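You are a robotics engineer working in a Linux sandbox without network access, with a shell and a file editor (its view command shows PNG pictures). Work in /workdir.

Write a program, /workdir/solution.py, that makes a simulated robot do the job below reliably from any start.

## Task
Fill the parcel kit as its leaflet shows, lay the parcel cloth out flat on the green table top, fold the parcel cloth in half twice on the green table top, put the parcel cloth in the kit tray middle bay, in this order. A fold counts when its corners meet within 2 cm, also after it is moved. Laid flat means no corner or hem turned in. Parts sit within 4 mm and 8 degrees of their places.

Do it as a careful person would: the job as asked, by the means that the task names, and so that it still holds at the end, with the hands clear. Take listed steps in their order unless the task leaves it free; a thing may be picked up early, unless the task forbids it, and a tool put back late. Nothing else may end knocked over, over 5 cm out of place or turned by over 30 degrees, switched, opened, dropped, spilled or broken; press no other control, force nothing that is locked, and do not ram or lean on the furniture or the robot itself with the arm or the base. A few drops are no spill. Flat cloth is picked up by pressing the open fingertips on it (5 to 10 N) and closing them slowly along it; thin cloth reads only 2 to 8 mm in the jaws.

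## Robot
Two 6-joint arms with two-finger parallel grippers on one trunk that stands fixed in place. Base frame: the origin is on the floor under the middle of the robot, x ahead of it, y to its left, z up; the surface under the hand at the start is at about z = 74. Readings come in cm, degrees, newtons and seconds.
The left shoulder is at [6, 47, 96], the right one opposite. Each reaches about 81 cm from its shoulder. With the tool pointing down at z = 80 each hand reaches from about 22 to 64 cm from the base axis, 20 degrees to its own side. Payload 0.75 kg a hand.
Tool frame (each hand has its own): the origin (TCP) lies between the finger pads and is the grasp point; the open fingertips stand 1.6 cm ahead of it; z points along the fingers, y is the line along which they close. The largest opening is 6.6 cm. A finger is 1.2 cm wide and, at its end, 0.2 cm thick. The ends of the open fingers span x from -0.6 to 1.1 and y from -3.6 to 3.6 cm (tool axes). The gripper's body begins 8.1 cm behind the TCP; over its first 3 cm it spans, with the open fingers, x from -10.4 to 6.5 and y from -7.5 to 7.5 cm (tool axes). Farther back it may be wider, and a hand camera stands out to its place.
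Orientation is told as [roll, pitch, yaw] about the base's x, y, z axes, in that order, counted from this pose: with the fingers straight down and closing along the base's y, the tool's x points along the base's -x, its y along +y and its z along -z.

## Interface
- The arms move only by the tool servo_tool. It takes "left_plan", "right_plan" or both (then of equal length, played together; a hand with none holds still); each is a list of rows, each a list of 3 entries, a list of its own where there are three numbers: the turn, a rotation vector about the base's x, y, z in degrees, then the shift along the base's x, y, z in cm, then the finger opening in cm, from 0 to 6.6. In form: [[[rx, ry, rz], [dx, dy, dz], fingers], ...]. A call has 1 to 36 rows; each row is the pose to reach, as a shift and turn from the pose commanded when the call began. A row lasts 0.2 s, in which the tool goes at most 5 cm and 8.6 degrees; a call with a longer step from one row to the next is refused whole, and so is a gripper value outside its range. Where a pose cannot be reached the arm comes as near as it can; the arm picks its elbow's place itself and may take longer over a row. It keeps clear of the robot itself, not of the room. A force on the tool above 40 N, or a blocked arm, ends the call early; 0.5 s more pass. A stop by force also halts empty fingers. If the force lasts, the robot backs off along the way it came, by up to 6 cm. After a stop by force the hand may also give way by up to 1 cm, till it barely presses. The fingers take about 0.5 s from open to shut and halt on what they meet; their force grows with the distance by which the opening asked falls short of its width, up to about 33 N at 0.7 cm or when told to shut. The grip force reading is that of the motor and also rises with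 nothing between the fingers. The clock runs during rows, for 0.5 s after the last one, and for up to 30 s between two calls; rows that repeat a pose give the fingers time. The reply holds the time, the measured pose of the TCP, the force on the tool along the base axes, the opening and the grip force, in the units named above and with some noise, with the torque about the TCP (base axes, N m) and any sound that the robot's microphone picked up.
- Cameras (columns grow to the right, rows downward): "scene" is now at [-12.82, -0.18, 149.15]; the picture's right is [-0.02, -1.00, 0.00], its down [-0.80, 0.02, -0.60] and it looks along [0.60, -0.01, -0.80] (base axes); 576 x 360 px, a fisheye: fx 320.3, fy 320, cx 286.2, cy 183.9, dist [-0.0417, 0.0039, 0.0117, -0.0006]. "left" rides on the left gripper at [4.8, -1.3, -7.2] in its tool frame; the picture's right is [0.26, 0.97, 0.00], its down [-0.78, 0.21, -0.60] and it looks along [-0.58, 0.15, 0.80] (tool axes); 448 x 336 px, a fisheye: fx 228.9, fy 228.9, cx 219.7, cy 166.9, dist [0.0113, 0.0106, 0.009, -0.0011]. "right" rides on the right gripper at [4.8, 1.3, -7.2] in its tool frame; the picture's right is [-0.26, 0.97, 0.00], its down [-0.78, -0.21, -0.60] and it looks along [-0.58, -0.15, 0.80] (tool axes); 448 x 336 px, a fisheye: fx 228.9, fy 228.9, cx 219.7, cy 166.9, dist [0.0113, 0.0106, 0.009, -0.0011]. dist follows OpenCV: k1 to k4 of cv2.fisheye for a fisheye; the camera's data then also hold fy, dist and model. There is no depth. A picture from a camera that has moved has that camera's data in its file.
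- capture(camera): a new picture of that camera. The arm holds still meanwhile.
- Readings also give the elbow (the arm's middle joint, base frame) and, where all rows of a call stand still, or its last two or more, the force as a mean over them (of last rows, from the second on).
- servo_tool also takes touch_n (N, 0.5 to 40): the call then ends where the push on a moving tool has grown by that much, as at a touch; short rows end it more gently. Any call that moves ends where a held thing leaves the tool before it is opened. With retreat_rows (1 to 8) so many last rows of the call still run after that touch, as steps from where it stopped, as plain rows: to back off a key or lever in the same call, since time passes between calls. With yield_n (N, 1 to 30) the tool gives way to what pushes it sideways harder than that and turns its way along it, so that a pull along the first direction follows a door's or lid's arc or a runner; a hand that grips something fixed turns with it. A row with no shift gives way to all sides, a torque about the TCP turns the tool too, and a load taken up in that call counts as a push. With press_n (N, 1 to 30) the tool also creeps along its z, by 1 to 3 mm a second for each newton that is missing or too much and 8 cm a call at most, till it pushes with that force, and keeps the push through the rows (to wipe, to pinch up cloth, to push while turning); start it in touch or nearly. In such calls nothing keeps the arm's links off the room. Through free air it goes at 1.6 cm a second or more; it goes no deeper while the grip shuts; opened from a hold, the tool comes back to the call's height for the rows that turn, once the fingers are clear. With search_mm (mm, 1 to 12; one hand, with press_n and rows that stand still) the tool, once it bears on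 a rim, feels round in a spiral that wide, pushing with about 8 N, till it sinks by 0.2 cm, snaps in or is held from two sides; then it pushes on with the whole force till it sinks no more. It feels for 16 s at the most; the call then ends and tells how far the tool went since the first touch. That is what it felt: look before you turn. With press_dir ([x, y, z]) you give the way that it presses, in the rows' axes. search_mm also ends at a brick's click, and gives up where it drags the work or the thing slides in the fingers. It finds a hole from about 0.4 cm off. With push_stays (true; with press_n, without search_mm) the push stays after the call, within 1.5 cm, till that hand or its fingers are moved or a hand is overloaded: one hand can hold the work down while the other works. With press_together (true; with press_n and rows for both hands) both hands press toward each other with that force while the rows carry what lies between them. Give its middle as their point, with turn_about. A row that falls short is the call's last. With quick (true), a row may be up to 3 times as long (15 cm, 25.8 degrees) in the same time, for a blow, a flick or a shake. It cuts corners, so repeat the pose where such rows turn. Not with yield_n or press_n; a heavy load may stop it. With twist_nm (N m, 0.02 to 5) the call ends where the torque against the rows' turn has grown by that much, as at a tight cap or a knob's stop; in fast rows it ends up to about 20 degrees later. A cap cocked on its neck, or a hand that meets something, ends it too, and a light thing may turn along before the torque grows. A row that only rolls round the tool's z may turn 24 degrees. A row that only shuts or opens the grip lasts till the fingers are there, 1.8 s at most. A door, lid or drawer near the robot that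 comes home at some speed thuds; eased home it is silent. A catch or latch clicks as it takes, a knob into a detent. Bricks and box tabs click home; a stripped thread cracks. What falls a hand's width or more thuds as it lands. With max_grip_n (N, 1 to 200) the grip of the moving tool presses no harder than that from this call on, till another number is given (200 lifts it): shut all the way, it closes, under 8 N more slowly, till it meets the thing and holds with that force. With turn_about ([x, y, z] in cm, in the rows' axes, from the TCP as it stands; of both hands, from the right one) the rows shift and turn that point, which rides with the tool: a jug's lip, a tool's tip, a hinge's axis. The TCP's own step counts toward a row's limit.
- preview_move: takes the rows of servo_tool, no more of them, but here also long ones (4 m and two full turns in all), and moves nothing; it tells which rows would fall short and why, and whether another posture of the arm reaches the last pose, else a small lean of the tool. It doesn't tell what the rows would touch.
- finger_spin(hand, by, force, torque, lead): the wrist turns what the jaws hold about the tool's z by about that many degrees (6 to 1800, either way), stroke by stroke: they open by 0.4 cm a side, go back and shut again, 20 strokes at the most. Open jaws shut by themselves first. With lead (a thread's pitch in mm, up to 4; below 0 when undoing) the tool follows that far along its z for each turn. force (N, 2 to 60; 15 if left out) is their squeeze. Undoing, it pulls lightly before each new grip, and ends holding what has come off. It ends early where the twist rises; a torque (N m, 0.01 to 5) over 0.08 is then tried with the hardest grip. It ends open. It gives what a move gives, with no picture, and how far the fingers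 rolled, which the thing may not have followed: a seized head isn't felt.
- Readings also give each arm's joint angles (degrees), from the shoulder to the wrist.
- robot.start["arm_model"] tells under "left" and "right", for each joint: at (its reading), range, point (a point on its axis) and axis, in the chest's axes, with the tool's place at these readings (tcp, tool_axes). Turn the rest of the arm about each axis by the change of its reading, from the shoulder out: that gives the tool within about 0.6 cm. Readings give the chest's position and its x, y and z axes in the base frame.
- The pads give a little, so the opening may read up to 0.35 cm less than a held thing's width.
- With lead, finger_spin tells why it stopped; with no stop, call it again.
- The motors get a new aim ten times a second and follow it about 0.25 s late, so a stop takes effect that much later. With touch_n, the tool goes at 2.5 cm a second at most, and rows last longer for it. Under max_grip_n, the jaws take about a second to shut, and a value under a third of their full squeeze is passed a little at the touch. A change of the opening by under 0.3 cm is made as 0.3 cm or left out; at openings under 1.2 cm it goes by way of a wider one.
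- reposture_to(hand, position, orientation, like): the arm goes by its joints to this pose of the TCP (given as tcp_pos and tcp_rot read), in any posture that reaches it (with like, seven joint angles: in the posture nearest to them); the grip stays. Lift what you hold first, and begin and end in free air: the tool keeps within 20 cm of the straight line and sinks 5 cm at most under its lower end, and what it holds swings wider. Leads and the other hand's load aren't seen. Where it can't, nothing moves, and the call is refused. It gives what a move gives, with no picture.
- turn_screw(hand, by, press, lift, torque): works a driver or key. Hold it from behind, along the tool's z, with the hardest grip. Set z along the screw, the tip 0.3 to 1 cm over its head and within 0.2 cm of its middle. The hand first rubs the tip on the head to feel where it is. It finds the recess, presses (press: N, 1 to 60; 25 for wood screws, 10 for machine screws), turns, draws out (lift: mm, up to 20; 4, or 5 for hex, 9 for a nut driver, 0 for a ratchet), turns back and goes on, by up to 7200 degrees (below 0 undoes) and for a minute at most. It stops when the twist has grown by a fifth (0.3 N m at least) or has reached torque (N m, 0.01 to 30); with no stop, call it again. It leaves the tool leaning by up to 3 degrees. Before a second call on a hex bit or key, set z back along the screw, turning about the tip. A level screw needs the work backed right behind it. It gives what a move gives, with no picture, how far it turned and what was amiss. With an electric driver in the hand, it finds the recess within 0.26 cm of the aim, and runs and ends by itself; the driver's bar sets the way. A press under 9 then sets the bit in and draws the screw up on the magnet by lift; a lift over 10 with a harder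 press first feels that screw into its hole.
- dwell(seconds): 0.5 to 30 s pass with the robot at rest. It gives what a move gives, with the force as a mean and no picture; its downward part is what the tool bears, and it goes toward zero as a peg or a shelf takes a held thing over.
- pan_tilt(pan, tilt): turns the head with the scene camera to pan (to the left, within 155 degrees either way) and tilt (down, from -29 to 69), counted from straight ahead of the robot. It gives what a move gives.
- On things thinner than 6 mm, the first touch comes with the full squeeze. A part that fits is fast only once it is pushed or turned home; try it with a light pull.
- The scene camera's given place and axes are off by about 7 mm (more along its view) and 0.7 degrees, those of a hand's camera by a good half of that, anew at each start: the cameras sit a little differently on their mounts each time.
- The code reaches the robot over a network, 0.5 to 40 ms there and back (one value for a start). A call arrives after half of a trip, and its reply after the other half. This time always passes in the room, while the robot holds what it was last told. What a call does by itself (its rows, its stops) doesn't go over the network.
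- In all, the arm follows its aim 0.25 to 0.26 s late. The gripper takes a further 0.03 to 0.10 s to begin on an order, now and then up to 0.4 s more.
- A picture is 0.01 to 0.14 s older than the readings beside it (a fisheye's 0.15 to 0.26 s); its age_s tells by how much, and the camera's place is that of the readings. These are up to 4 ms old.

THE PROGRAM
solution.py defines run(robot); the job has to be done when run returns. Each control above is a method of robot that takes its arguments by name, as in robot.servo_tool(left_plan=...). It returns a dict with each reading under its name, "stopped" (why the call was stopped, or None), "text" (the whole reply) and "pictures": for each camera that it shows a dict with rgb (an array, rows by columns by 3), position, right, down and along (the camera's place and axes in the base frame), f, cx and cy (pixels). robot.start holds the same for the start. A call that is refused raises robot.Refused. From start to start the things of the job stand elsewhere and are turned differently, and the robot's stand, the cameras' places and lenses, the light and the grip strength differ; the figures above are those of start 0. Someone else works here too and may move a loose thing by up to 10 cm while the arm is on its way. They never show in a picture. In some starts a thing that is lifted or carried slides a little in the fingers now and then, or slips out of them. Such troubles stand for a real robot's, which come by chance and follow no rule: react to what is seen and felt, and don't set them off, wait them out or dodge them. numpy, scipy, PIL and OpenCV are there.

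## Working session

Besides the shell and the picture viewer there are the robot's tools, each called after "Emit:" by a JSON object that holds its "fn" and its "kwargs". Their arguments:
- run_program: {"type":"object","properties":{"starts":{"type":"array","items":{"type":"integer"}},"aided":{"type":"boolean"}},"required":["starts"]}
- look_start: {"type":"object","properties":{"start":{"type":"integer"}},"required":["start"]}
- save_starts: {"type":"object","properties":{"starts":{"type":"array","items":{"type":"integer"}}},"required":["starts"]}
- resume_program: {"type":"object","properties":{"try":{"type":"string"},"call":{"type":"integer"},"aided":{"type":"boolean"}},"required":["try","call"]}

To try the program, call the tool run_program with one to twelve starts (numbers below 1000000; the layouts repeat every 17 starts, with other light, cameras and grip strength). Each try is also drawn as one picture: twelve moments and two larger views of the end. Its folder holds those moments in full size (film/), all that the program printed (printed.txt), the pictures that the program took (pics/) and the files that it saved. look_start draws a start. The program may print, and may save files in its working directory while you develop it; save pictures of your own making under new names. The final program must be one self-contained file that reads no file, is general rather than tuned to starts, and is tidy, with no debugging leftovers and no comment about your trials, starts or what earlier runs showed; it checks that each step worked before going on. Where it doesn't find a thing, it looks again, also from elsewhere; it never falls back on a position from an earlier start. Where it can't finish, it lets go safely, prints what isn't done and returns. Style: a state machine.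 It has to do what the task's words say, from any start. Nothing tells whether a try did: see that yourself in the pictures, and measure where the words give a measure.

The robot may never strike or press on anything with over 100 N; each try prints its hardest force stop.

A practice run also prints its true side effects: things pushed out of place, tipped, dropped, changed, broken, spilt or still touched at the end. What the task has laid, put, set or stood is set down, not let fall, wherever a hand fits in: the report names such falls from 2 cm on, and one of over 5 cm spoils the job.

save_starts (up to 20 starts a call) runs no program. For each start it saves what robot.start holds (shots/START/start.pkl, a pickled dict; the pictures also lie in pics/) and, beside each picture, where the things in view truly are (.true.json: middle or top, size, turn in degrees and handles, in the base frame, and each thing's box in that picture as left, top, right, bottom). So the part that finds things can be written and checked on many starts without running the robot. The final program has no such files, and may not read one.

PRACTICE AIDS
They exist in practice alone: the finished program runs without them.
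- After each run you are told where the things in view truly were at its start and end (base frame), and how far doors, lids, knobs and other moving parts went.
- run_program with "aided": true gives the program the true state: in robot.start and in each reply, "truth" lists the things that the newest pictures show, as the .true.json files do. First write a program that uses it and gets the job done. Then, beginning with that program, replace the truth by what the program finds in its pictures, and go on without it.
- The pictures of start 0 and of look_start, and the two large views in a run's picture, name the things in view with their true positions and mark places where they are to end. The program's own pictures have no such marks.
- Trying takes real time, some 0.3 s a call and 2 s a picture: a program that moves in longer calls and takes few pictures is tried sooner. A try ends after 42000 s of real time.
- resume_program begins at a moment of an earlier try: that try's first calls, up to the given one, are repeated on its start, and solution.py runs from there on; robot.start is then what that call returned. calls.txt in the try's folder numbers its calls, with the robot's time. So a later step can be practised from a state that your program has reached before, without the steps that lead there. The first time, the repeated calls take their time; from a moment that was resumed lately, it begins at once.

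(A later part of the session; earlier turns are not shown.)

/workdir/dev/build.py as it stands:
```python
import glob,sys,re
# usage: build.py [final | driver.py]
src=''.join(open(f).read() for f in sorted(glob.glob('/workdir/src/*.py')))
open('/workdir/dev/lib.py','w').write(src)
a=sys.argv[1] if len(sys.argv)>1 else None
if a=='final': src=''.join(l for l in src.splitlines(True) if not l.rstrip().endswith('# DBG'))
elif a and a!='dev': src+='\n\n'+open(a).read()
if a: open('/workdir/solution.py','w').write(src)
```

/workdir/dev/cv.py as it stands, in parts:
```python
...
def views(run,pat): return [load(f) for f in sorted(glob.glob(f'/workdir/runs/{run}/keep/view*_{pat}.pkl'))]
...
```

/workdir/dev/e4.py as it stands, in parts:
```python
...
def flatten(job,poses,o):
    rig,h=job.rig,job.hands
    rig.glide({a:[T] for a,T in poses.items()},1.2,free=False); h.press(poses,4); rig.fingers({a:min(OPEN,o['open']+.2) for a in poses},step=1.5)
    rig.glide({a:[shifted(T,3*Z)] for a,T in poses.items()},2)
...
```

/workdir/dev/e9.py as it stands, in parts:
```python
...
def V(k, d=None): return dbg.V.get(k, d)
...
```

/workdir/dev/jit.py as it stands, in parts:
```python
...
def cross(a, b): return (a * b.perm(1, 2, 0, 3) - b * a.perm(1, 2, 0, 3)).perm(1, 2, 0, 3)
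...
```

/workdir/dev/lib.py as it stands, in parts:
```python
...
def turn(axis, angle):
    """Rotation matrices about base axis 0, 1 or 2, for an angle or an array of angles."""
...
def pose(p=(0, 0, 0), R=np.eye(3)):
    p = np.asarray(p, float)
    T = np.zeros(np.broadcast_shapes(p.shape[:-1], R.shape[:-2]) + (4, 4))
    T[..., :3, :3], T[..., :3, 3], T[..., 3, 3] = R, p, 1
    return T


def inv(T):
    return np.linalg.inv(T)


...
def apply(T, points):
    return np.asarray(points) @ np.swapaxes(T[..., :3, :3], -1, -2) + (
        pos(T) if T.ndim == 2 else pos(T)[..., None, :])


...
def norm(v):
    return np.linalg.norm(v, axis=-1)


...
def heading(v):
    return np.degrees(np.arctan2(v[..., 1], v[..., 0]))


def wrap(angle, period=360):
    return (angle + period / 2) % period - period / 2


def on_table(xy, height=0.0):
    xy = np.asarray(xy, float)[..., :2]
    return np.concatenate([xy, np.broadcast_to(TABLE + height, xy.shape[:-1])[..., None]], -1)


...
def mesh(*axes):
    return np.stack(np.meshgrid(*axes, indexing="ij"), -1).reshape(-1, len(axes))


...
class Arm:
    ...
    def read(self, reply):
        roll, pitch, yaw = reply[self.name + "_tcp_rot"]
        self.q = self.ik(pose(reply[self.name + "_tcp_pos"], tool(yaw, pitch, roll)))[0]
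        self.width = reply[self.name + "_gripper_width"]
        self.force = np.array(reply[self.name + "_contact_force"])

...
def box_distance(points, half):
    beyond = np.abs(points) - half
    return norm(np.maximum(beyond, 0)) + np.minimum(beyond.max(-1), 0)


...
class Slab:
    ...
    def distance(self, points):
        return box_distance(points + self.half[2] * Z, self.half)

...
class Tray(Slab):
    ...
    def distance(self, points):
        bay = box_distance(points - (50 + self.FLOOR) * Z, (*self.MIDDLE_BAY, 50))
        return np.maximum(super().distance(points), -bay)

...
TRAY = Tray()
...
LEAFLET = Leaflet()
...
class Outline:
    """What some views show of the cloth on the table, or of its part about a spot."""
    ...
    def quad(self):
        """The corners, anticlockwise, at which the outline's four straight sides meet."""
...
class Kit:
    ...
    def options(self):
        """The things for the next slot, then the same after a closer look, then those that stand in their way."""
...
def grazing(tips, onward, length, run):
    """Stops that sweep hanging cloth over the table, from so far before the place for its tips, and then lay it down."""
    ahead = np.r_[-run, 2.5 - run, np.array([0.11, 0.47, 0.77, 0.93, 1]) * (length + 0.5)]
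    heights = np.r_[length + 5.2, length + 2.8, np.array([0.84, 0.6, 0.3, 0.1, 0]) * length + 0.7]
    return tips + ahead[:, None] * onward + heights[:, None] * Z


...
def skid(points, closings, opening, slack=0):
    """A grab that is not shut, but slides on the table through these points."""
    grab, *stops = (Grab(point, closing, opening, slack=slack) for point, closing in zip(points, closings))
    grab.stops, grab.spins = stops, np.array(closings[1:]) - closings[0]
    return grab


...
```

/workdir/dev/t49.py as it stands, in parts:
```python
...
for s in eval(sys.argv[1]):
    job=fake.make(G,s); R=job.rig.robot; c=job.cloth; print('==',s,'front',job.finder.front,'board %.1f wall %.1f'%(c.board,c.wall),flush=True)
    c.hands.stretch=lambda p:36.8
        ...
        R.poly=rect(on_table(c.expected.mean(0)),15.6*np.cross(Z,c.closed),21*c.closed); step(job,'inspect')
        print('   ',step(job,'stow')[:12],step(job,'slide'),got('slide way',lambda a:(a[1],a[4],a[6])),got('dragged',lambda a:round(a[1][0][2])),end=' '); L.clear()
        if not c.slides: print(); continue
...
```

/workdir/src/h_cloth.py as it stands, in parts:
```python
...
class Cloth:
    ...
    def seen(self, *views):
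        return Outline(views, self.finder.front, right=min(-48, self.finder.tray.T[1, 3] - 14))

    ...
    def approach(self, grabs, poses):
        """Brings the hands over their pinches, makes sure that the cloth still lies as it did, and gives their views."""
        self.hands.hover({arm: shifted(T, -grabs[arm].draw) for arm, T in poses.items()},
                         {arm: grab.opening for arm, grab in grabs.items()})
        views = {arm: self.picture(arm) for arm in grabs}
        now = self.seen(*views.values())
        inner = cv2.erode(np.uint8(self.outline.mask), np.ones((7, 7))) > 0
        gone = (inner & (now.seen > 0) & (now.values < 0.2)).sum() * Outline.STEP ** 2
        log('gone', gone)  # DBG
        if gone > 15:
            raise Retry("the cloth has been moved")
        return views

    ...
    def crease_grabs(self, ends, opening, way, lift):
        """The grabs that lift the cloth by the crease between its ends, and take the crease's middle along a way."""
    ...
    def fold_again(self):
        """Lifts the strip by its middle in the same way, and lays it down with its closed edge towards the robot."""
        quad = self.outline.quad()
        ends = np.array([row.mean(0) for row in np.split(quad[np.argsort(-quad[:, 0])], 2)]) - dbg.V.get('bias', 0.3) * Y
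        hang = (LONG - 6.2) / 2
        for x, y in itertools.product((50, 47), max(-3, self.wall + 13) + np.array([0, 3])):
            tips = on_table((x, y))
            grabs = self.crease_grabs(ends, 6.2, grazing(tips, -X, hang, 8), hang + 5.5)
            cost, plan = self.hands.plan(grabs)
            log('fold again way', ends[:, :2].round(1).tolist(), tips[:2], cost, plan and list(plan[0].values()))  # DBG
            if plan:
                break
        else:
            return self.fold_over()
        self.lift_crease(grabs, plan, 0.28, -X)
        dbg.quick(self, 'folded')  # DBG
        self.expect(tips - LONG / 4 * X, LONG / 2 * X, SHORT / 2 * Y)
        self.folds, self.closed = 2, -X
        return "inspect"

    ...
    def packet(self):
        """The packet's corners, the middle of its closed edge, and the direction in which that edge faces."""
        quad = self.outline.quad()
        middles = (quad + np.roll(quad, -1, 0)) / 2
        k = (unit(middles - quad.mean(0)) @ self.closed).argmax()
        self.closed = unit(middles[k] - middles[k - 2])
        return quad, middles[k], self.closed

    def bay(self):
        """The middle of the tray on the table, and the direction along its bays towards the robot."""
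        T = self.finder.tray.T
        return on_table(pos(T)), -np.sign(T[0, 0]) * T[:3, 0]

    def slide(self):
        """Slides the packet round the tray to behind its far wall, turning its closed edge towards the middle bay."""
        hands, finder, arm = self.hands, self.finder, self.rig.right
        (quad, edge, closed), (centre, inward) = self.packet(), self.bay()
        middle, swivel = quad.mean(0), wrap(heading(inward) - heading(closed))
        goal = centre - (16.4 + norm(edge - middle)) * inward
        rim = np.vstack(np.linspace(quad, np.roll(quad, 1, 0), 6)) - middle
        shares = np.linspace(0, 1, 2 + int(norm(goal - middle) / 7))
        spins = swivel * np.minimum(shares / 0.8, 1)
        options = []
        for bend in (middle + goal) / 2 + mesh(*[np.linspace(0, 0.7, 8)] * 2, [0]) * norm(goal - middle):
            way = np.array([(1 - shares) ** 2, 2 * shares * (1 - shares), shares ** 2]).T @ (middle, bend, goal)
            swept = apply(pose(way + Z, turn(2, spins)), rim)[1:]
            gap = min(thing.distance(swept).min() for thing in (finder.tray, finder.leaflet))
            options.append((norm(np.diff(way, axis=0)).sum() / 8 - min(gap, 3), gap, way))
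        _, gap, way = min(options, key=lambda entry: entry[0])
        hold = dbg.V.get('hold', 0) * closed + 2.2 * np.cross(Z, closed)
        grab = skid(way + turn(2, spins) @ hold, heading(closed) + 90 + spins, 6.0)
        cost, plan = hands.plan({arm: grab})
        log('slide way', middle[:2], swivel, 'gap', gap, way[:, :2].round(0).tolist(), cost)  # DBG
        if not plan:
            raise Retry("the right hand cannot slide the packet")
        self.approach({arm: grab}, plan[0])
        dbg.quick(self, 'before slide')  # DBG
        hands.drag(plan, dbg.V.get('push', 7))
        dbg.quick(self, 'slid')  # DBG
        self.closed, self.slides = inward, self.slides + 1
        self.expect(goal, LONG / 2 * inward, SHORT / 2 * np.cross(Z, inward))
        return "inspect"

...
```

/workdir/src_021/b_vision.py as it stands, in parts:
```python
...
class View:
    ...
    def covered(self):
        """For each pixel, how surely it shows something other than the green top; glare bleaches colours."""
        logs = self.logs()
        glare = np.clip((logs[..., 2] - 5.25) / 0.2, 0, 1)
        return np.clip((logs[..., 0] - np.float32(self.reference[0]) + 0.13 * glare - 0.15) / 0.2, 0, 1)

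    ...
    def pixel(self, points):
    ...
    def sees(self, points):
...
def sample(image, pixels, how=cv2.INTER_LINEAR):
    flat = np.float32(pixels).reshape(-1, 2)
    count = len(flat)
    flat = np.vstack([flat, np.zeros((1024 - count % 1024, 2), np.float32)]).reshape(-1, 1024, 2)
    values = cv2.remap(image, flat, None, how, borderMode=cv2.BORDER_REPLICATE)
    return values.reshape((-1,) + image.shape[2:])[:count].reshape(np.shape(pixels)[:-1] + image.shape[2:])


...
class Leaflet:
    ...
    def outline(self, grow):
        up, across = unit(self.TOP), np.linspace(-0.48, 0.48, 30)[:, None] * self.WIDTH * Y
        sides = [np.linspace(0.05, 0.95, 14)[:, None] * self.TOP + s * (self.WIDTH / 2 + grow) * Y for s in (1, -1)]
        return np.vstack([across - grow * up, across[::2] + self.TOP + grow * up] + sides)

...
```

```bash
cd /workdir; python3 - <<'E'
s=open('src/h_cloth.py').read()
a='''        now = self.seen(*views.values())
        inner = cv2.erode(np.uint8(self.outline.mask), np.ones((7, 7))) > 0
        gone = (inner & (now.seen > 0) & (now.values < 0.2)).sum() * Outline.STEP ** 2
'''
b='''        inner = on_table(self.outline.chart.xy[cv2.erode(np.uint8(self.outline.mask), np.ones((7, 7))) > 0], 0.15)
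        gone = Outline.STEP ** 2 * max((view.sees(inner) & (sample(view.covered(), view.pixel(inner)) < 0.2)).sum()
                                       for view in views.values())
'''
assert a in s; open('src/h_cloth.py','w').write(s.replace(a,b))
E
grep -n "def sees" -A10 src/b_vision.py; grep -n "def covered" -A14 src/b_vision.py; grep -n "def draw" -A10 src/b_vision.py; grep -h gone runs/021_start*/log.txt | awk '{print $NF}' | sort -n | tr '\n' ' '
python3 dev/build.py dev/e11.py && cd dev && (python3 t49.py "[0,4,5,8]" heap A B > /tmp/o1 2>&1 & python3 t49.py "[1,3,6,13]" heap A B > /tmp/o2 2>&1; wait; cat /tmp/o1 /tmp/o2 | grep -v "not flat yet")
```

```text
105:    def sees(self, points):
106-        u = self.pixel(points)
107-        height, width = self.hidden.shape
108-        inside = (u > 2).all(-1) & (u < (width - 3, height - 3)).all(-1)
109-        inside &= norm(u - self.lens[2:4]) < 1.08 * self.lens[0]
110-        rays = points - self.eye
111-        drop = np.clip((STAND[1][2] - self.eye[2]) / np.minimum(rays[..., 2], -1e-6), 0, 1)
112-        behind_stand = (drop < 1) & (self.eye[0] + drop * rays[..., 0] < STAND[1][0])
113-        inside &= points[..., 2] > self.floor
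114-        return inside & ~behind_stand & (sample(self.hidden, u, cv2.INTER_NEAREST) == 0)
115-
66:    def covered(self):
67-        """For each pixel, how surely it shows something other than the green top; glare bleaches colours."""
68-        logs = self.logs()
69-        glare = np.clip((logs[..., 2] - 5.25) / 0.2, 0, 1)
70-        return np.clip((logs[..., 0] - np.float32(self.reference[0]) + 0.13 * glare - 0.15) / 0.2, 0, 1)
71-
72-    @property
73-    def eye(self):
74-        return pos(self.frame)
75-
76-    def pixel(self, points):
77-        local = (np.asarray(points) - self.eye) @ self.frame[:3, :3]
78-        f, fy, cx, cy, k = self.lens
79-        radius = norm(local[..., :2]) + 1e-9
80-        angle = np.minimum(np.arctan2(radius, local[..., 2]), 1.6)
133:    def draw(self, view, image, z):
134-        """The image as it lies at height z, and where the view sees it."""
135-        points = on_table(self.xy, z - TABLE)
136-        return sample(image, view.pixel(points)), view.sees(points)
137-
138-    def place(self, cells):
139-        return self.low + self.step * np.asarray(cells, float)
140-
141-    def cell(self, xy):
142-        return (np.asarray(xy)[..., :2] - self.low) / self.step
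143-
0.00 0.00 0.00 0.00 0.00 0.00 0.00 0.00 0.00 0.00 0.00 0.00 0.00 0.00 0.00 0.00 0.00 0.00 0.00 0.00 0.00 0.00 0.00 0.00 0.00 0.00 0.00 0.00 0.00 0.00 0.00 0.00 0.00 0.00 0.00 0.00 0.00 0.00 0.00 0.00 0.00 0.00 0.00 0.00 0.00 0.00 0.00 0.00 0.00 0.00 0.00 0.00 0.00 0.00 0.00 0.00 0.00 0.00 0.00 0.00 0.00 0.00 0.00 0.00 0.04 0.04 0.04 0.08 0.08 0.08 0.12 0.20 0.20 0.20 0.20 0.24 0.32 0.36 1.12 1.28 1.84 1.92 2.76 3.76 3.88 4.08 4.96 15.80 == 0 front 17.9 board 52.2 wall -17.4
draw out>inspect 9cpu 18s ((([37.54 14.83] [42.88 -4.42]) 0.80)) ((0 4) (0 4) (0 4) (0 4))
spread>inspect 3cpu 38s (((36.80 1.00 19.20 26.10 True 0 0) (32 20)))
  A fold>inspect 1cpu 27s (([29.5 13.5] 1.49)) fold over>inspect 2cpu 44s ((7.10 3.66 (28 4)))
    stow>slide 0 slide>inspect 1cpu 23s (([36.05  0.46] 3.08 1.59)) (20 24 24 20 16 8) stow>check 1cpu 30s ((16.39 -0.05 -0.04)) ((0.48 (4 0))) check>RETRY 
  B fold>inspect 1cpu 27s (([29.5  6.6] 1.53)) again>inspect 1cpu 32s (([50. -3.] 6.05 (4 32)))
    stow>slide 0 slide>inspect 1cpu 25s (([39.66 -2.95] 3.12 3.76)) (20 40 48 40 28 20) stow>check 1cpu 29s ((16.39 -0.05 -0.04)) ((0.48 (4 0))) check>RETRY 
== 4 front 22.0 board 58.9 wall -37.4
draw out>inspect 5cpu 18s ((([ 45.1  -13.14] [ 50.31 -30.13]) 4.71)) ((16 0) (8 0) (8 0) (8 0))
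spread>inspect 3cpu 38s (((36.80 1.00 24.50 26.10 True 0 0) (4 8)))
  A fold>inspect 1cpu 28s (([29.5 13.5] 1.64)) fold over>inspect 1cpu 47s ((5.00 4.58 (28 4)))
    stow>slide 0 slide>inspect 1cpu 28s (([36.05 -1.64] 0.55 1.22)) (0 0 4 8 8 12 12 16 16) stow>check 1cpu 25s ((16.40 -0.05 -0.04)) ((0.92 (1 0))) check>RETRY 
  B fold>inspect 1cpu 28s (([29.5  5. ] 1.69)) again>inspect 1cpu 38s (([50. -3.] 5.77 (4 32)))
    stow>slide 0 slide>inspect 1cpu 30s (([39.65 -2.94] -0.02 2.34)) (8 12 16 20 20 24 24 24 24) stow>check 1cpu 25s ((16.40 -0.05 -0.04)) ((0.92 (1 0))) check>RETRY 
== 5 front 17.9 board 47.8 wall -32.4
draw out>inspect 9cpu 19s ((([40.2  -1.78] [ 44.09 -16.29]) 1.00)) ((8 8) (4 4) (4 4) (4 4))
spread>inspect 3cpu 37s (((36.80 1.00 19.20 26.10 True 0 0) (32 20)))
  A fold>inspect 1cpu 28s (([29.5 13.5] 1.01)) fold over>inspect 2cpu 45s ((5.00 4.33 (32 8)))
    stow>slide 0 slide>inspect 1cpu 26s (([36.05 -1.64] -1.00 0.77)) (0 0 0 0 0 0 0 0) stow>check 1cpu 24s ((16.39 -0.04 -0.01)) ((0.68 (4 0))) check>RETRY 
  B fold>inspect 1cpu 27s (([29.5  5. ] 0.98)) again>inspect 1cpu 32s (([50. -3.] 6.46 (4 36)))
    stow>slide 0 slide>inspect 1cpu 28s (([39.66 -2.95] -1.94 1.31)) (4 4 4 4 4 4 4 12) stow>check 1cpu 24s ((16.39 -0.04 -0.02)) ((0.68 (4 0))) check>RETRY 
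== 8 front 22.0 board 53.8 wall -27.4
draw out>inspect 9cpu 19s ((([43.26  2.32] [ 48.14 -14.85]) 0.72)) ((8 4) (8 4) (8 4) (8 4))
spread>inspect 3cpu 37s (((36.80 1.00 24.50 26.10 True 0 0) (4 8)))
  A fold>inspect 1cpu 29s (([29.5 13.5] 0.94)) fold over>inspect 2cpu 45s ((5.00 3.63 (28 4)))
    stow>slide 0 slide>inspect 1cpu 26s (([36.05 -1.64] 3.00 1.75)) (8 16 20 24 24 20 20 16) stow>check 1cpu 25s ((16.50 -0.06 -0.07)) ((0.64 (1 0))) check>RETRY 
  B fold>inspect 1cpu 28s (([29.5  5. ] 0.99)) again>inspect 1cpu 32s (([50. -3.] 5.72 (4 32)))
    stow>slide 0 slide>inspect 1cpu 27s (([39.65 -2.94] 3.49 3.80)) (20 28 36 40 40 32 28) stow>check 1cpu 25s ((16.50 -0.06 -0.02)) ((0.64 (1 0))) check>RETRY 
== 1 front 22.0 board 59.6 wall -27.4
draw out>inspect 9cpu 19s ((([41.92 -3.68] [ 45.69 -17.48]) 1.64)) ((8 4) (4 4) (4 4) (4 4))
spread>inspect 3cpu 38s (((36.80 1.00 24.50 26.10 True 0 0) (4 8)))
  A fold>inspect 1cpu 28s (([29.5 13.5] 1.64)) fold over>inspect 2cpu 45s ((5.00 3.64 (28 4)))
    stow>slide 0 slide>inspect 1cpu 26s (([36.05 -1.64] 3.00 1.75)) (8 16 20 24 24 20 20 16) stow>check 1cpu 25s ((16.50 -0.06 0.03)) ((0.64 (1 0))) check>RETRY 
  B fold>inspect 1cpu 28s (([29.5  5. ] 1.69)) again>inspect 1cpu 32s (([50. -3.] 5.72 (4 32)))
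    stow>slide 0 slide>inspect 1cpu 27s (([39.65 -2.95] 3.50 3.80)) (20 28 36 40 40 32 28) stow>check 1cpu 25s ((16.50 -0.06 0.00)) ((0.64 (1 0))) check>RETRY 
== 3 front 17.9 board 52.9 wall -32.4
draw out>inspect 9cpu 20s ((([38.39 -3.23] [ 46.84 -22.8 ]) 1.14)) ((8 0) (4 0) (4 0) (4 0))
spread>inspect 4cpu 38s (((36.80 1.00 19.36 26.10 True 0 0) (32 20)))
  A fold>inspect 1cpu 28s (([29.5 13.5] 1.26)) fold over>inspect 2cpu 45s ((5.00 3.63 (28 4)))
    stow>slide 0 slide>inspect 1cpu 26s (([36.05 -1.65] 0.83 0.77)) (0 0 0 0 0 0 0 0) stow>check 1cpu 24s ((16.39 -0.04 -0.04)) ((0.67 (4 0))) check>RETRY 
  B fold>inspect 1cpu 27s (([29.5  5. ] 1.82)) again>inspect 1cpu 32s (([50. -3.] 5.72 (4 32)))
    stow>slide 0 slide>inspect 1cpu 28s (([39.65 -2.95] 0.76 1.69)) (8 16 20 20 20 20 20 16) stow>check 1cpu 24s ((16.39 -0.04 -0.03)) ((0.68 (4 0))) check>RETRY 
== 6 front 22.0 board 62.0 wall -27.4
draw out>inspect 9cpu 19s ((([43.33 -2.81] [ 45.51 -19.1 ]) 1.45)) ((8 0) (4 0) (4 0) (4 0))
spread>inspect 4cpu 38s (((36.80 1.00 24.50 26.10 True 0 0) (4 8)))
  A fold>inspect 1cpu 28s (([29.5 13.5] 1.64)) fold over>inspect 2cpu 45s ((5.00 3.63 (28 4)))
    stow>slide 0 slide>inspect 1cpu 26s (([36.05 -1.65] 3.00 1.76)) (8 16 20 24 24 20 20 16) stow>check 1cpu 25s ((16.50 -0.05 -0.01)) ((0.64 (1 0))) check>RETRY 
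  B fold>inspect 1cpu 28s (([29.5  5. ] 1.69)) again>inspect 1cpu 32s (([50. -3.] 5.72 (4 32)))
    stow>slide 0 slide>inspect 1cpu 27s (([39.65 -2.95] 3.50 3.85)) (20 28 40 40 40 32 28) stow>check 1cpu 25s ((16.50 -0.05 0.01)) ((0.64 (1 0))) check>RETRY 
== 13 front 17.9 board 53.1 wall -32.4
draw out>inspect 10cpu 19s ((([42.09 -5.54] [ 49.16 -24.04]) 1.64)) ((8 0) (4 0) (4 0) (4 0))
spread>inspect 3cpu 37s (((36.80 1.00 19.63 26.10 True 0 0) (32 24)))
  A fold>inspect 1cpu 28s (([29.5 13.5] 1.26)) fold over>inspect 2cpu 45s ((5.00 3.63 (28 4)))
    stow>slide 0 slide>inspect 1cpu 26s (([36.05 -1.64] 2.66 0.94)) (0 4 4 8 8 8 4 4) stow>check 1cpu 24s ((16.39 -0.04 -0.01)) ((0.68 (4 0))) check>RETRY 
  B fold>inspect 1cpu 28s (([29.5  5. ] 1.81)) again>inspect 1cpu 32s (([50. -3.] 5.72 (4 32)))
    stow>slide 0 slide>inspect 1cpu 29s (([39.65 -2.94] 3.22 1.91)) (12 16 20 20 20 20 20 16) stow>check 1cpu 24s ((16.39 -0.04 -0.01)) ((0.68 (4 0))) check>RETRY 
```

```bash
cd /workdir; python3 - <<'E'
s=open('src/h_cloth.py').read()
i=s.index("        shares = np.linspace(0, 1, 2 + int(norm(goal - middle) / 7))"); j=s.index("        hold = dbg.V.get('hold', 0)")
s=s[:i]+'''        length, options = norm(goal - middle), []
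        s = np.linspace(0, 1, 4 + 3 * int(length / 7))
        weights = np.array([(1 - s) ** 3, 3 * s * (1 - s) ** 2, 3 * s ** 2 * (1 - s), s ** 3]).T
        for a, b, c, d, late in mesh((0, 0.2, 0.45), (-0.5, -0.3, -0.15, 0), (0, 0.12), (0.15, 0.35, 0.6), (0.5, 0.8)):
            way = weights @ (middle, middle + length * (a * X + b * Y), goal + length * (c * X + d * Y), goal)
            spins = swivel * np.minimum(s / late, 1)
            swept = apply(pose(way + Z, turn(2, spins)), rim)[2:]
            gap = min(thing.distance(swept).min() for thing in (finder.tray, finder.leaflet))
            options.append((norm(np.diff(way, axis=0)).sum() / 8 - min(gap, 3) - late / 2, gap, way[::3], spins[::3]))
        _, gap, way, spins = min(options, key=lambda entry: entry[0])
'''+s[j:]
a='''        for x, y in itertools.product((50, 47), max(-3, self.wall + 13) + np.array([0, 3])):
            tips = on_table((x, y))
            grabs = self.crease_grabs(ends, 6.2, grazing(tips, -X, hang, 8), hang + 5.5)
            cost, plan = self.hands.plan(grabs)
'''
b='''        for x, y in itertools.product((50, 47, 44), (-3, -7, 1)):
            tips = on_table((x, y))
            if y < self.wall + 12 or self.finder.leaflet.distance(tips + mesh((0, 8), (-8, 0, 8), [2])).min() < 0.5:
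                continue
            grabs = self.crease_grabs(ends, 6.2, grazing(tips, -X, hang, 8), hang + 5.5)
            cost, plan = self.hands.plan(grabs)
'''
assert a in s; s=s.replace(a,b)
open('src/h_cloth.py','w').write(s)
E
sed -i "s/'board %.1f wall %.1f'%(c.board,c.wall)/'board %.1f wall %.1f leaflet end'%(c.board,c.wall),apply(job.finder.leaflet.T,[[0,-21,0]])[0,:2]/; s/(a\[1\],a\[4\],a\[6\])/(a[1],a[4],a[6],np.int32(a[5]).tolist())/" dev/t49.py
python3 dev/build.py dev/e11.py && cd dev && (python3 t49.py "[2,4,5,10]" A B > /tmp/o1 2>&1 & python3 t49.py "[3,7,11,15]"  A B > /tmp/o2 2>&1; wait; cat /tmp/o1 /tmp/o2 | grep -v "not flat yet" | cut -c1-260)
```

```text
== 2 front 17.9 board 51.8 wall -22.4 leaflet end [51.76 11.81]
  A fold>inspect 1cpu 27s (([29.5 13.5] 1.37)) fold over>inspect 2cpu 45s ((5.00 3.63 (28 4)))
    stow>slide 0 slide>inspect 1cpu 24s (([36.05 -1.64] 3.24 1.29 ((36 -2) (44 -3) (51 -6) (56 -11) (60 -17) (62 -24) (62 -31) (61 -38)))) (12 16 20 16 16 8 8) stow>check 1cpu 24s ((16.40 -0.04 -0.02)) ((0.61 (4 0))) check>RETRY 
  B fold>inspect 1cpu 28s (([29.5  5. ] 1.57)) again>inspect 1cpu 32s (([50. -3.] 5.72 (4 32)))
    stow>slide 0 slide>inspect 1cpu 26s (([39.66 -2.95] 3.01 2.72 ((40 -3) (48 -4) (54 -7) (59 -11) (62 -18) (62 -27) (61 -38)))) (20 32 36 32 28 16) stow>check 1cpu 24s ((16.39 -0.04 -0.01)) ((0.62 (4 0))) check>RETRY 
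== 4 front 22.0 board 58.9 wall -37.4 leaflet end [59.71 -6.29]
  A fold>inspect 1cpu 28s (([29.5 13.5] 1.46)) fold over>inspect 1cpu 47s ((5.00 4.58 (28 4)))
    stow>slide 0 slide>inspect 1cpu 28s (([36.05 -1.64] 2.15 1.63 ((36 -2) (44 -11) (51 -18) (57 -24) (62 -28) (65 -33) (67 -37) (68 -42) (68 -47) (66 -53)))) (0 0 8 12 20 20 20 20 16) stow>check 1cpu 25s ((16.40 -0.05 -0.04)) ((0.92 (1 0))) check>RETRY 
  B fold>inspect 1cpu 28s (([29.5  5. ] 1.69)) again>inspect 1cpu 38s (([50. -3.] 5.77 (4 32)))
    stow>slide 0 slide>inspect 1cpu 30s (([39.65 -2.94] 0.94 2.34 ((40 -3) (44 -11) (48 -17) (53 -21) (58 -24) (62 -27) (65 -31) (67 -36) (67 -43) (66 -53)))) (4 4 4 16 20 24 28 28 28) stow>check 1cpu 25s ((16.40 -0.05 -0.04)) ((0.92 (1 0))) check>RETRY 
== 5 front 17.9 board 47.8 wall -32.4 leaflet end [47.84 -2.3 ]
  A fold>inspect 1cpu 27s (([29.5 13.5] 1.00)) fold over>inspect 2cpu 45s ((5.00 4.33 (32 8)))
    stow>slide 0 slide>inspect 1cpu 26s (([36.05 -1.64] -1.00 0.81 ((36 -2) (40 -11) (44 -19) (49 -26) (52 -32) (56 -37) (59 -41) (60 -45) (61 -48)))) (0 0 0 0 0 0 0 0) stow>check 1cpu 24s ((16.39 -0.04 -0.01)) ((0.68 (4 0))) check>RETRY 
  B fold>inspect 1cpu 27s (([29.5  5. ] 0.98)) again>no 0cpu 0s ()
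== 10 front 17.9 board 56.1 wall -22.4 leaflet end [56.57  6.65]
  A fold>inspect 1cpu 28s (([29.5 13.5] 1.71)) fold over>inspect 2cpu 45s ((5.00 3.63 (28 4)))
    stow>slide 0 slide>inspect 1cpu 25s (([36.05 -1.64] 2.79 1.33 ((36 -2) (44 -4) (51 -7) (56 -10) (60 -15) (62 -20) (62 -28) (61 -38)))) (8 16 20 20 20 12 8) stow>check 1cpu 24s ((16.39 -0.04 -0.03)) ((0.62 (4 0))) check>RETRY 
  B fold>inspect 1cpu 28s (([29.5  5. ] 1.75)) again>inspect 1cpu 32s (([50. -3.] 5.73 (4 32)))
    stow>slide 0 slide>inspect 1cpu 25s (([39.66 -2.95] 1.90 2.28 ((40 -3) (48 -6) (54 -9) (59 -14) (62 -19) (62 -27) (61 -38)))) (16 24 28 28 28 16) stow>check 1cpu 24s ((16.40 -0.04 -0.03)) ((0.61 (4 0))) check>RETRY 
== 3 front 17.9 board 52.9 wall -32.4 leaflet end [52.86  0.1 ]
  A fold>inspect 1cpu 27s (([29.5 13.5] 1.78)) fold over>inspect 2cpu 45s ((5.00 3.63 (28 4)))
    stow>slide 0 slide>inspect 1cpu 26s (([36.05 -1.65] 1.82 0.93 ((36 -2) (44 -10) (51 -17) (56 -23) (60 -28) (62 -32) (63 -37) (63 -42) (61 -48)))) (0 0 4 8 8 8 4 4) stow>check 1cpu 24s ((16.39 -0.04 -0.04)) ((0.67 (4 0))) check>RETRY 
  B fold>inspect 1cpu 28s (([29.5  5. ] 1.82)) again>inspect 1cpu 32s (([44. -3.] 5.65 (4 32)))
    stow>slide 0 slide>inspect 1cpu 27s (([33.65 -2.95] 1.54 1.42 ((34 -3) (42 -11) (49 -17) (54 -20) (59 -23) (61 -27) (63 -31) (63 -38) (61 -48)))) (0 0 12 16 20 20 20 16) stow>check 1cpu 24s ((16.39 -0.04 -0.04)) ((0.67 (4 0))) check>RETRY 
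== 7 front 17.9 board 57.3 wall -22.4 leaflet end [57.27 20.86]
  A fold>inspect 1cpu 28s (([29.5 13.5] 1.69)) fold over>inspect 2cpu 46s ((5.00 4.55 (28 4)))
    stow>slide 0 slide>inspect 1cpu 24s (([36.05 -1.65] 3.24 1.28 ((36 -2) (44 -3) (51 -6) (56 -11) (60 -17) (62 -24) (62 -31) (61 -38)))) (12 16 20 16 16 8 8) stow>check 1cpu 24s ((16.39 -0.04 -0.05)) ((0.62 (4 0))) check>RETRY 
  B fold>inspect 1cpu 28s (([29.5  5. ] 1.23)) again>inspect 1cpu 34s (([50. -3.] 6.94 (4 32)))
    stow>slide 0 slide>inspect 1cpu 26s (([39.66 -2.95] 3.03 2.71 ((40 -3) (48 -4) (54 -7) (59 -11) (62 -18) (62 -27) (61 -38)))) (20 32 36 32 28 16) stow>check 1cpu 24s ((16.39 -0.04 -0.05)) ((0.62 (4 0))) check>RETRY 
== 11 front 17.9 board 52.2 wall -27.4 leaflet end [52.2  10.24]
  A fold>inspect 1cpu 27s (([29.5 13.5] 1.79)) fold over>inspect 1cpu 47s ((5.00 4.51 (28 4)))
    stow>slide 0 slide>inspect 1cpu 25s (([36.05 -1.64] 3.47 1.10 ((36 -2) (45 -5) (51 -10) (57 -16) (60 -22) (62 -29) (63 -36) (61 -43)))) (8 12 16 16 12 8 8) stow>check 1cpu 26s ((16.39 -0.06 -0.01)) ((0.91 (4 0))) check>RETRY 
  B fold>inspect 1cpu 28s (([29.5  5. ] 1.82)) again>inspect 1cpu 38s (([50. -3.] 5.77 (4 32)))
    stow>slide 0 slide>inspect 1cpu 27s (([39.65 -2.95] 3.12 2.14 ((40 -3) (48 -8) (54 -12) (58 -16) (61 -20) (63 -26) (63 -33) (61 -43)))) (12 20 24 24 24 24 16) stow>check 1cpu 25s ((16.39 -0.06 -0.01)) ((0.91 (4 0))) check>RETRY 
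== 15 front 17.9 board 58.5 wall -32.4 leaflet end [58.55  5.  ]
  A fold>inspect 1cpu 28s (([29.5 13.5] 1.69)) fold over>inspect 2cpu 45s ((5.00 3.64 (28 4)))
    stow>slide 0 slide>inspect 1cpu 26s (([36.05 -1.65] 3.09 0.85 ((36 -2) (44 -10) (50 -16) (54 -20) (57 -23) (59 -26) (60 -31) (61 -38) (61 -48)))) (0 0 4 4 4 4 4 4) stow>check 1cpu 24s ((16.39 -0.04 -0.01)) ((0.68 (4 0))) check>RETRY 
  B fold>inspect 1cpu 28s (([29.5  5. ] 1.74)) again>inspect 1cpu 32s (([50. -3.] 5.72 (4 32)))
    stow>slide 0 slide>inspect 1cpu 29s (([39.65 -2.95] 3.18 1.90 ((40 -3) (47 -8) (53 -14) (58 -19) (61 -25) (63 -30) (63 -36) (63 -42) (61 -48)))) (12 16 20 20 24 24 20 16) stow>check 1cpu 24s ((16.39 -0.04 -0.01)) ((0.68 (4 0))) check>RETRY 
```

```bash
cd /workdir; grep -n "def box_distance" -A5 src/*.py; python3 - <<'E'
s=open('src/h_cloth.py').read()
i=s.index("    def slide(self):"); j=s.index("        hold = dbg.V.get('hold', 0)")
s=s[:i]+'''    def lane(self, quad, goal, swivel):
        """The places of the packet's middle, and its turns, on a smooth way to the goal between tray and leaflet."""
        tray, leaflet, middle = self.finder.tray, self.finder.leaflet, quad.mean(0)
        rim = np.vstack(np.linspace(quad, np.roll(quad, 1, 0), 9)) - middle
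        gate = (apply(tray.T, TRAY.half) + apply(leaflet.T, -LEAFLET.WIDTH / 2 * Y)) / 2
        marks = np.array([middle, *[gate, on_table((goal[0], self.wall))] * int(middle[1] > self.wall), goal])
        arcs = np.r_[0, np.cumsum(norm(np.diff(marks[:, :2], axis=0)))]
        shares = np.linspace(0, 1, 3 + 2 * int(arcs[-1] / 8))
        way = np.array([*(np.interp(shares * arcs[-1], arcs, marks[:, k]) for k in (0, 1)), swivel * shares]).T

        def misfit(inner):
            way[1:-1] = inner.reshape(-1, 3)
            swept, steps = apply(pose(on_table(way, 1), turn(2, way[:, 2])), rim), np.diff(way, axis=0) * (1, 1, 0.2)
            gaps = np.minimum(box_distance(apply(inv(tray.T), swept)[..., :2], TRAY.half[:2]), leaflet.distance(swept))
            return np.r_[0.4 * steps.ravel(), np.diff(steps, axis=0).ravel(), np.maximum(3.5 - gaps, 0).ravel()]

        misfit(least_squares(misfit, way[1:-1].flatten(), max_nfev=30).x)
        gap = 3.5 - misfit(way[1:-1].copy())[6 * len(way) - 9:].max()  # DBG
        dbg.V['gap'] = gap  # DBG
        return on_table(way[::2]), way[::2, 2]

    def slide(self):
        """Slides the packet round the tray to behind its far wall, turning its closed edge towards the middle bay."""
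        hands, arm = self.hands, self.rig.right
        (quad, edge, closed), (centre, inward) = self.packet(), self.bay()
        middle, swivel = quad.mean(0), wrap(heading(inward) - heading(closed))
        goal = centre - (16.4 + norm(edge - middle)) * inward
        way, spins = self.lane(quad, goal, swivel)
'''+s[j:]
s=s.replace("'gap', gap, way[:, :2].round(0).tolist(), cost)","'gap', dbg.V['gap'], np.c_[way[:, :2], spins].round(0).tolist(), cost)")
open('src/h_cloth.py','w').write(s)
E
python3 dev/build.py dev/e11.py && cd dev && (python3 t49.py "[0,4,5]" A B > /tmp/o1 2>&1 & python3 t49.py "[3,8,9]"  A B > /tmp/o2 2>&1; wait; cat /tmp/o1 /tmp/o2 | grep -v "not flat yet\|fold>" | cut -c1-330)
```

```text
src/b_vision.py:147:def box_distance(points, half):
src/b_vision.py-148-    beyond = np.abs(points) - half
src/b_vision.py-149-    return norm(np.maximum(beyond, 0)) + np.minimum(beyond.max(-1), 0)
src/b_vision.py-150-
src/b_vision.py-151-
src/b_vision.py-152-def line_edge(a, b, outward, step=0.45):
== 0 front 17.9 board 52.2 wall -17.4 leaflet end [52.37 13.9 ]
    stow>slide 0 slide>inspect 1cpu 24s (([36.05  0.46] 3.33 1.77 ((36 0 0) (43 -1 -14) (50 -3 -29) (56 -7 -44) (60 -12 -60) (62 -18 -73) (62 -25 -83) (61 -33 -90)))) (16 20 24 24 20 12 8) stow>check 1cpu 30s ((16.39 -0.05 -0.04)) ((0.48 (4 0))) check>RETRY 
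    stow>slide 0 slide>RETRY the right hand cannot slide the packet 1cpu 0s (([39.66 -2.95] 3.07 inf ((40 -3 0) (48 -4 -5) (56 -6 -8) (61 -10 -6) (63 -17 -3) (62 -25 -2) (61 -33 0)))) () 
== 4 front 22.0 board 58.9 wall -37.4 leaflet end [59.71 -6.29]
    stow>slide 0 slide>inspect 2cpu 27s (([36.05 -1.64] 3.29 1.29 ((36 -2 0) (41 -8 -9) (46 -14 -19) (52 -19 -32) (58 -24 -45) (63 -30 -59) (66 -37 -73) (67 -45 -83) (66 -53 -90)))) (0 0 0 8 16 16 16 16) stow>check 1cpu 25s ((16.40 -0.05 -0.04)) ((0.92 (1 0))) check>RETRY 
    stow>slide 0 slide>inspect 1cpu 29s (([39.65 -2.94] 3.12 2.22 ((40 -3 0) (42 -9 2) (46 -15 2) (53 -20 0) (59 -24 2) (65 -29 5) (67 -36 6) (67 -44 3) (66 -53 0)))) (4 4 8 20 28 28 28 28) stow>check 1cpu 25s ((16.40 -0.05 -0.04)) ((0.92 (1 0))) check>RETRY 
== 5 front 17.9 board 47.8 wall -32.4 leaflet end [47.84 -2.3 ]
    stow>slide 0 slide>inspect 1cpu 25s (([36.05 -1.64] 2.74 0.89 ((36 -2 0) (37 -11 -4) (42 -16 -16) (50 -19 -28) (57 -23 -45) (61 -30 -63) (62 -39 -78) (61 -48 -90)))) (0 0 0 4 8 4 4) stow>check 1cpu 24s ((16.39 -0.04 -0.01)) ((0.68 (4 0))) check>RETRY 
== 3 front 17.9 board 52.9 wall -32.4 leaflet end [52.86  0.1 ]
    stow>slide 0 slide>inspect 1cpu 25s (([36.05 -1.65] 3.09 0.87 ((36 -2 0) (40 -8 -10) (46 -14 -23) (53 -19 -38) (58 -25 -54) (61 -32 -69) (62 -40 -81) (61 -48 -90)))) (0 0 0 4 8 4 4) stow>check 1cpu 24s ((16.39 -0.04 -0.04)) ((0.67 (4 0))) check>RETRY 
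    stow>slide 0 slide>inspect 2cpu 27s (([33.65 -2.95] 3.23 1.38 ((34 -3 0) (39 -8 -3) (45 -12 -6) (51 -16 -6) (57 -20 -6) (61 -25 -3) (62 -32 -1) (62 -40 0) (61 -48 0)))) (0 0 4 16 20 20 16 16) stow>check 1cpu 24s ((16.39 -0.04 -0.04)) ((0.67 (4 0))) check>RETRY 
== 8 front 22.0 board 53.8 wall -27.4 leaflet end [53.78  7.63]
    stow>slide 0 slide>inspect 2cpu 26s (([36.05 -1.64] 3.37 1.78 ((36 -2 0) (43 -5 -13) (49 -8 -25) (55 -12 -38) (61 -16 -50) (65 -22 -63) (67 -28 -75) (67 -36 -83) (66 -43 -90)))) (4 12 16 20 24 24 20 16) stow>check 1cpu 25s ((16.50 -0.06 -0.07)) ((0.64 (1 0))) check>RETRY 
    stow>slide 0 slide>inspect 1cpu 27s (([39.65 -2.94] 3.23 3.32 ((40 -3 0) (47 -6 2) (54 -9 3) (60 -13 5) (65 -19 7) (66 -26 6) (66 -34 3) (66 -43 0)))) (16 24 32 40 32 32 28) stow>check 1cpu 25s ((16.50 -0.06 -0.02)) ((0.64 (1 0))) check>RETRY 
== 9 front 22.0 board 58.3 wall -27.4 leaflet end [60.78  1.93]
    stow>slide 0 slide>inspect 1cpu 26s (([36.05 -1.64] 3.33 1.78 ((36 -2 0) (42 -5 -11) (48 -9 -22) (54 -12 -33) (60 -16 -45) (64 -21 -59) (67 -28 -72) (67 -35 -82) (66 -43 -90)))) (4 8 16 20 24 24 20 16) stow>check 1cpu 25s ((16.50 -0.06 0.01)) ((0.64 (1 0))) check>RETRY 
    stow>slide 0 slide>inspect 1cpu 27s (([39.65 -2.95] 3.12 3.24 ((40 -3 0) (46 -7 -2) (53 -10 -3) (60 -14 -1) (65 -19 2) (67 -27 4) (67 -35 2) (66 -43 0)))) (12 20 32 40 36 32 28) stow>check 1cpu 25s ((16.50 -0.06 0.01)) ((0.64 (1 0))) check>RETRY 
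```

```bash
cd /workdir; python3 - <<'E'
s=open('src/h_cloth.py').read()
a=s[s.index("        hold = dbg.V.get('hold', 0)"):s.index("        log('slide way'")]
b='''        for share in (1, 0.5, 0):
            hold = share * dbg.V.get('hold', 0) * closed + 2.2 * np.cross(Z, closed)
            grab = skid(way + turn(2, spins) @ hold, heading(closed) + 90 + spins, 6.0)
            cost, plan = hands.plan({arm: grab})
            if plan:
                break
'''
open('src/h_cloth.py','w').write(s.replace(a,b))
E
python3 dev/build.py dev/e11.py && cd dev && python3 t49.py "[0]" B smooth | cut -c1-200; df -h /workdir | tail -1
```

```text
== 0 front 17.9 board 52.2 wall -17.4 leaflet end [52.37 13.9 ]
  B fold>inspect 1cpu 27s (([29.5  6.6] 1.53)) again>inspect 1cpu 32s (([50. -3.] 6.05 (4 32)))
    stow>slide 0 slide>inspect 1cpu 25s (([39.66 -2.95] 3.07 2.47 ((40 -3 0) (48 -4 -5) (56 -6 -8) (61 -10 -6) (63 -17 -3) (62 -25 -2) (61 -33 0)))) (16 32 36 28 20 12) stow>check 1cpu 30s ((16.39 -0.
/dev/vda        252G   17G   65G  21% /
```

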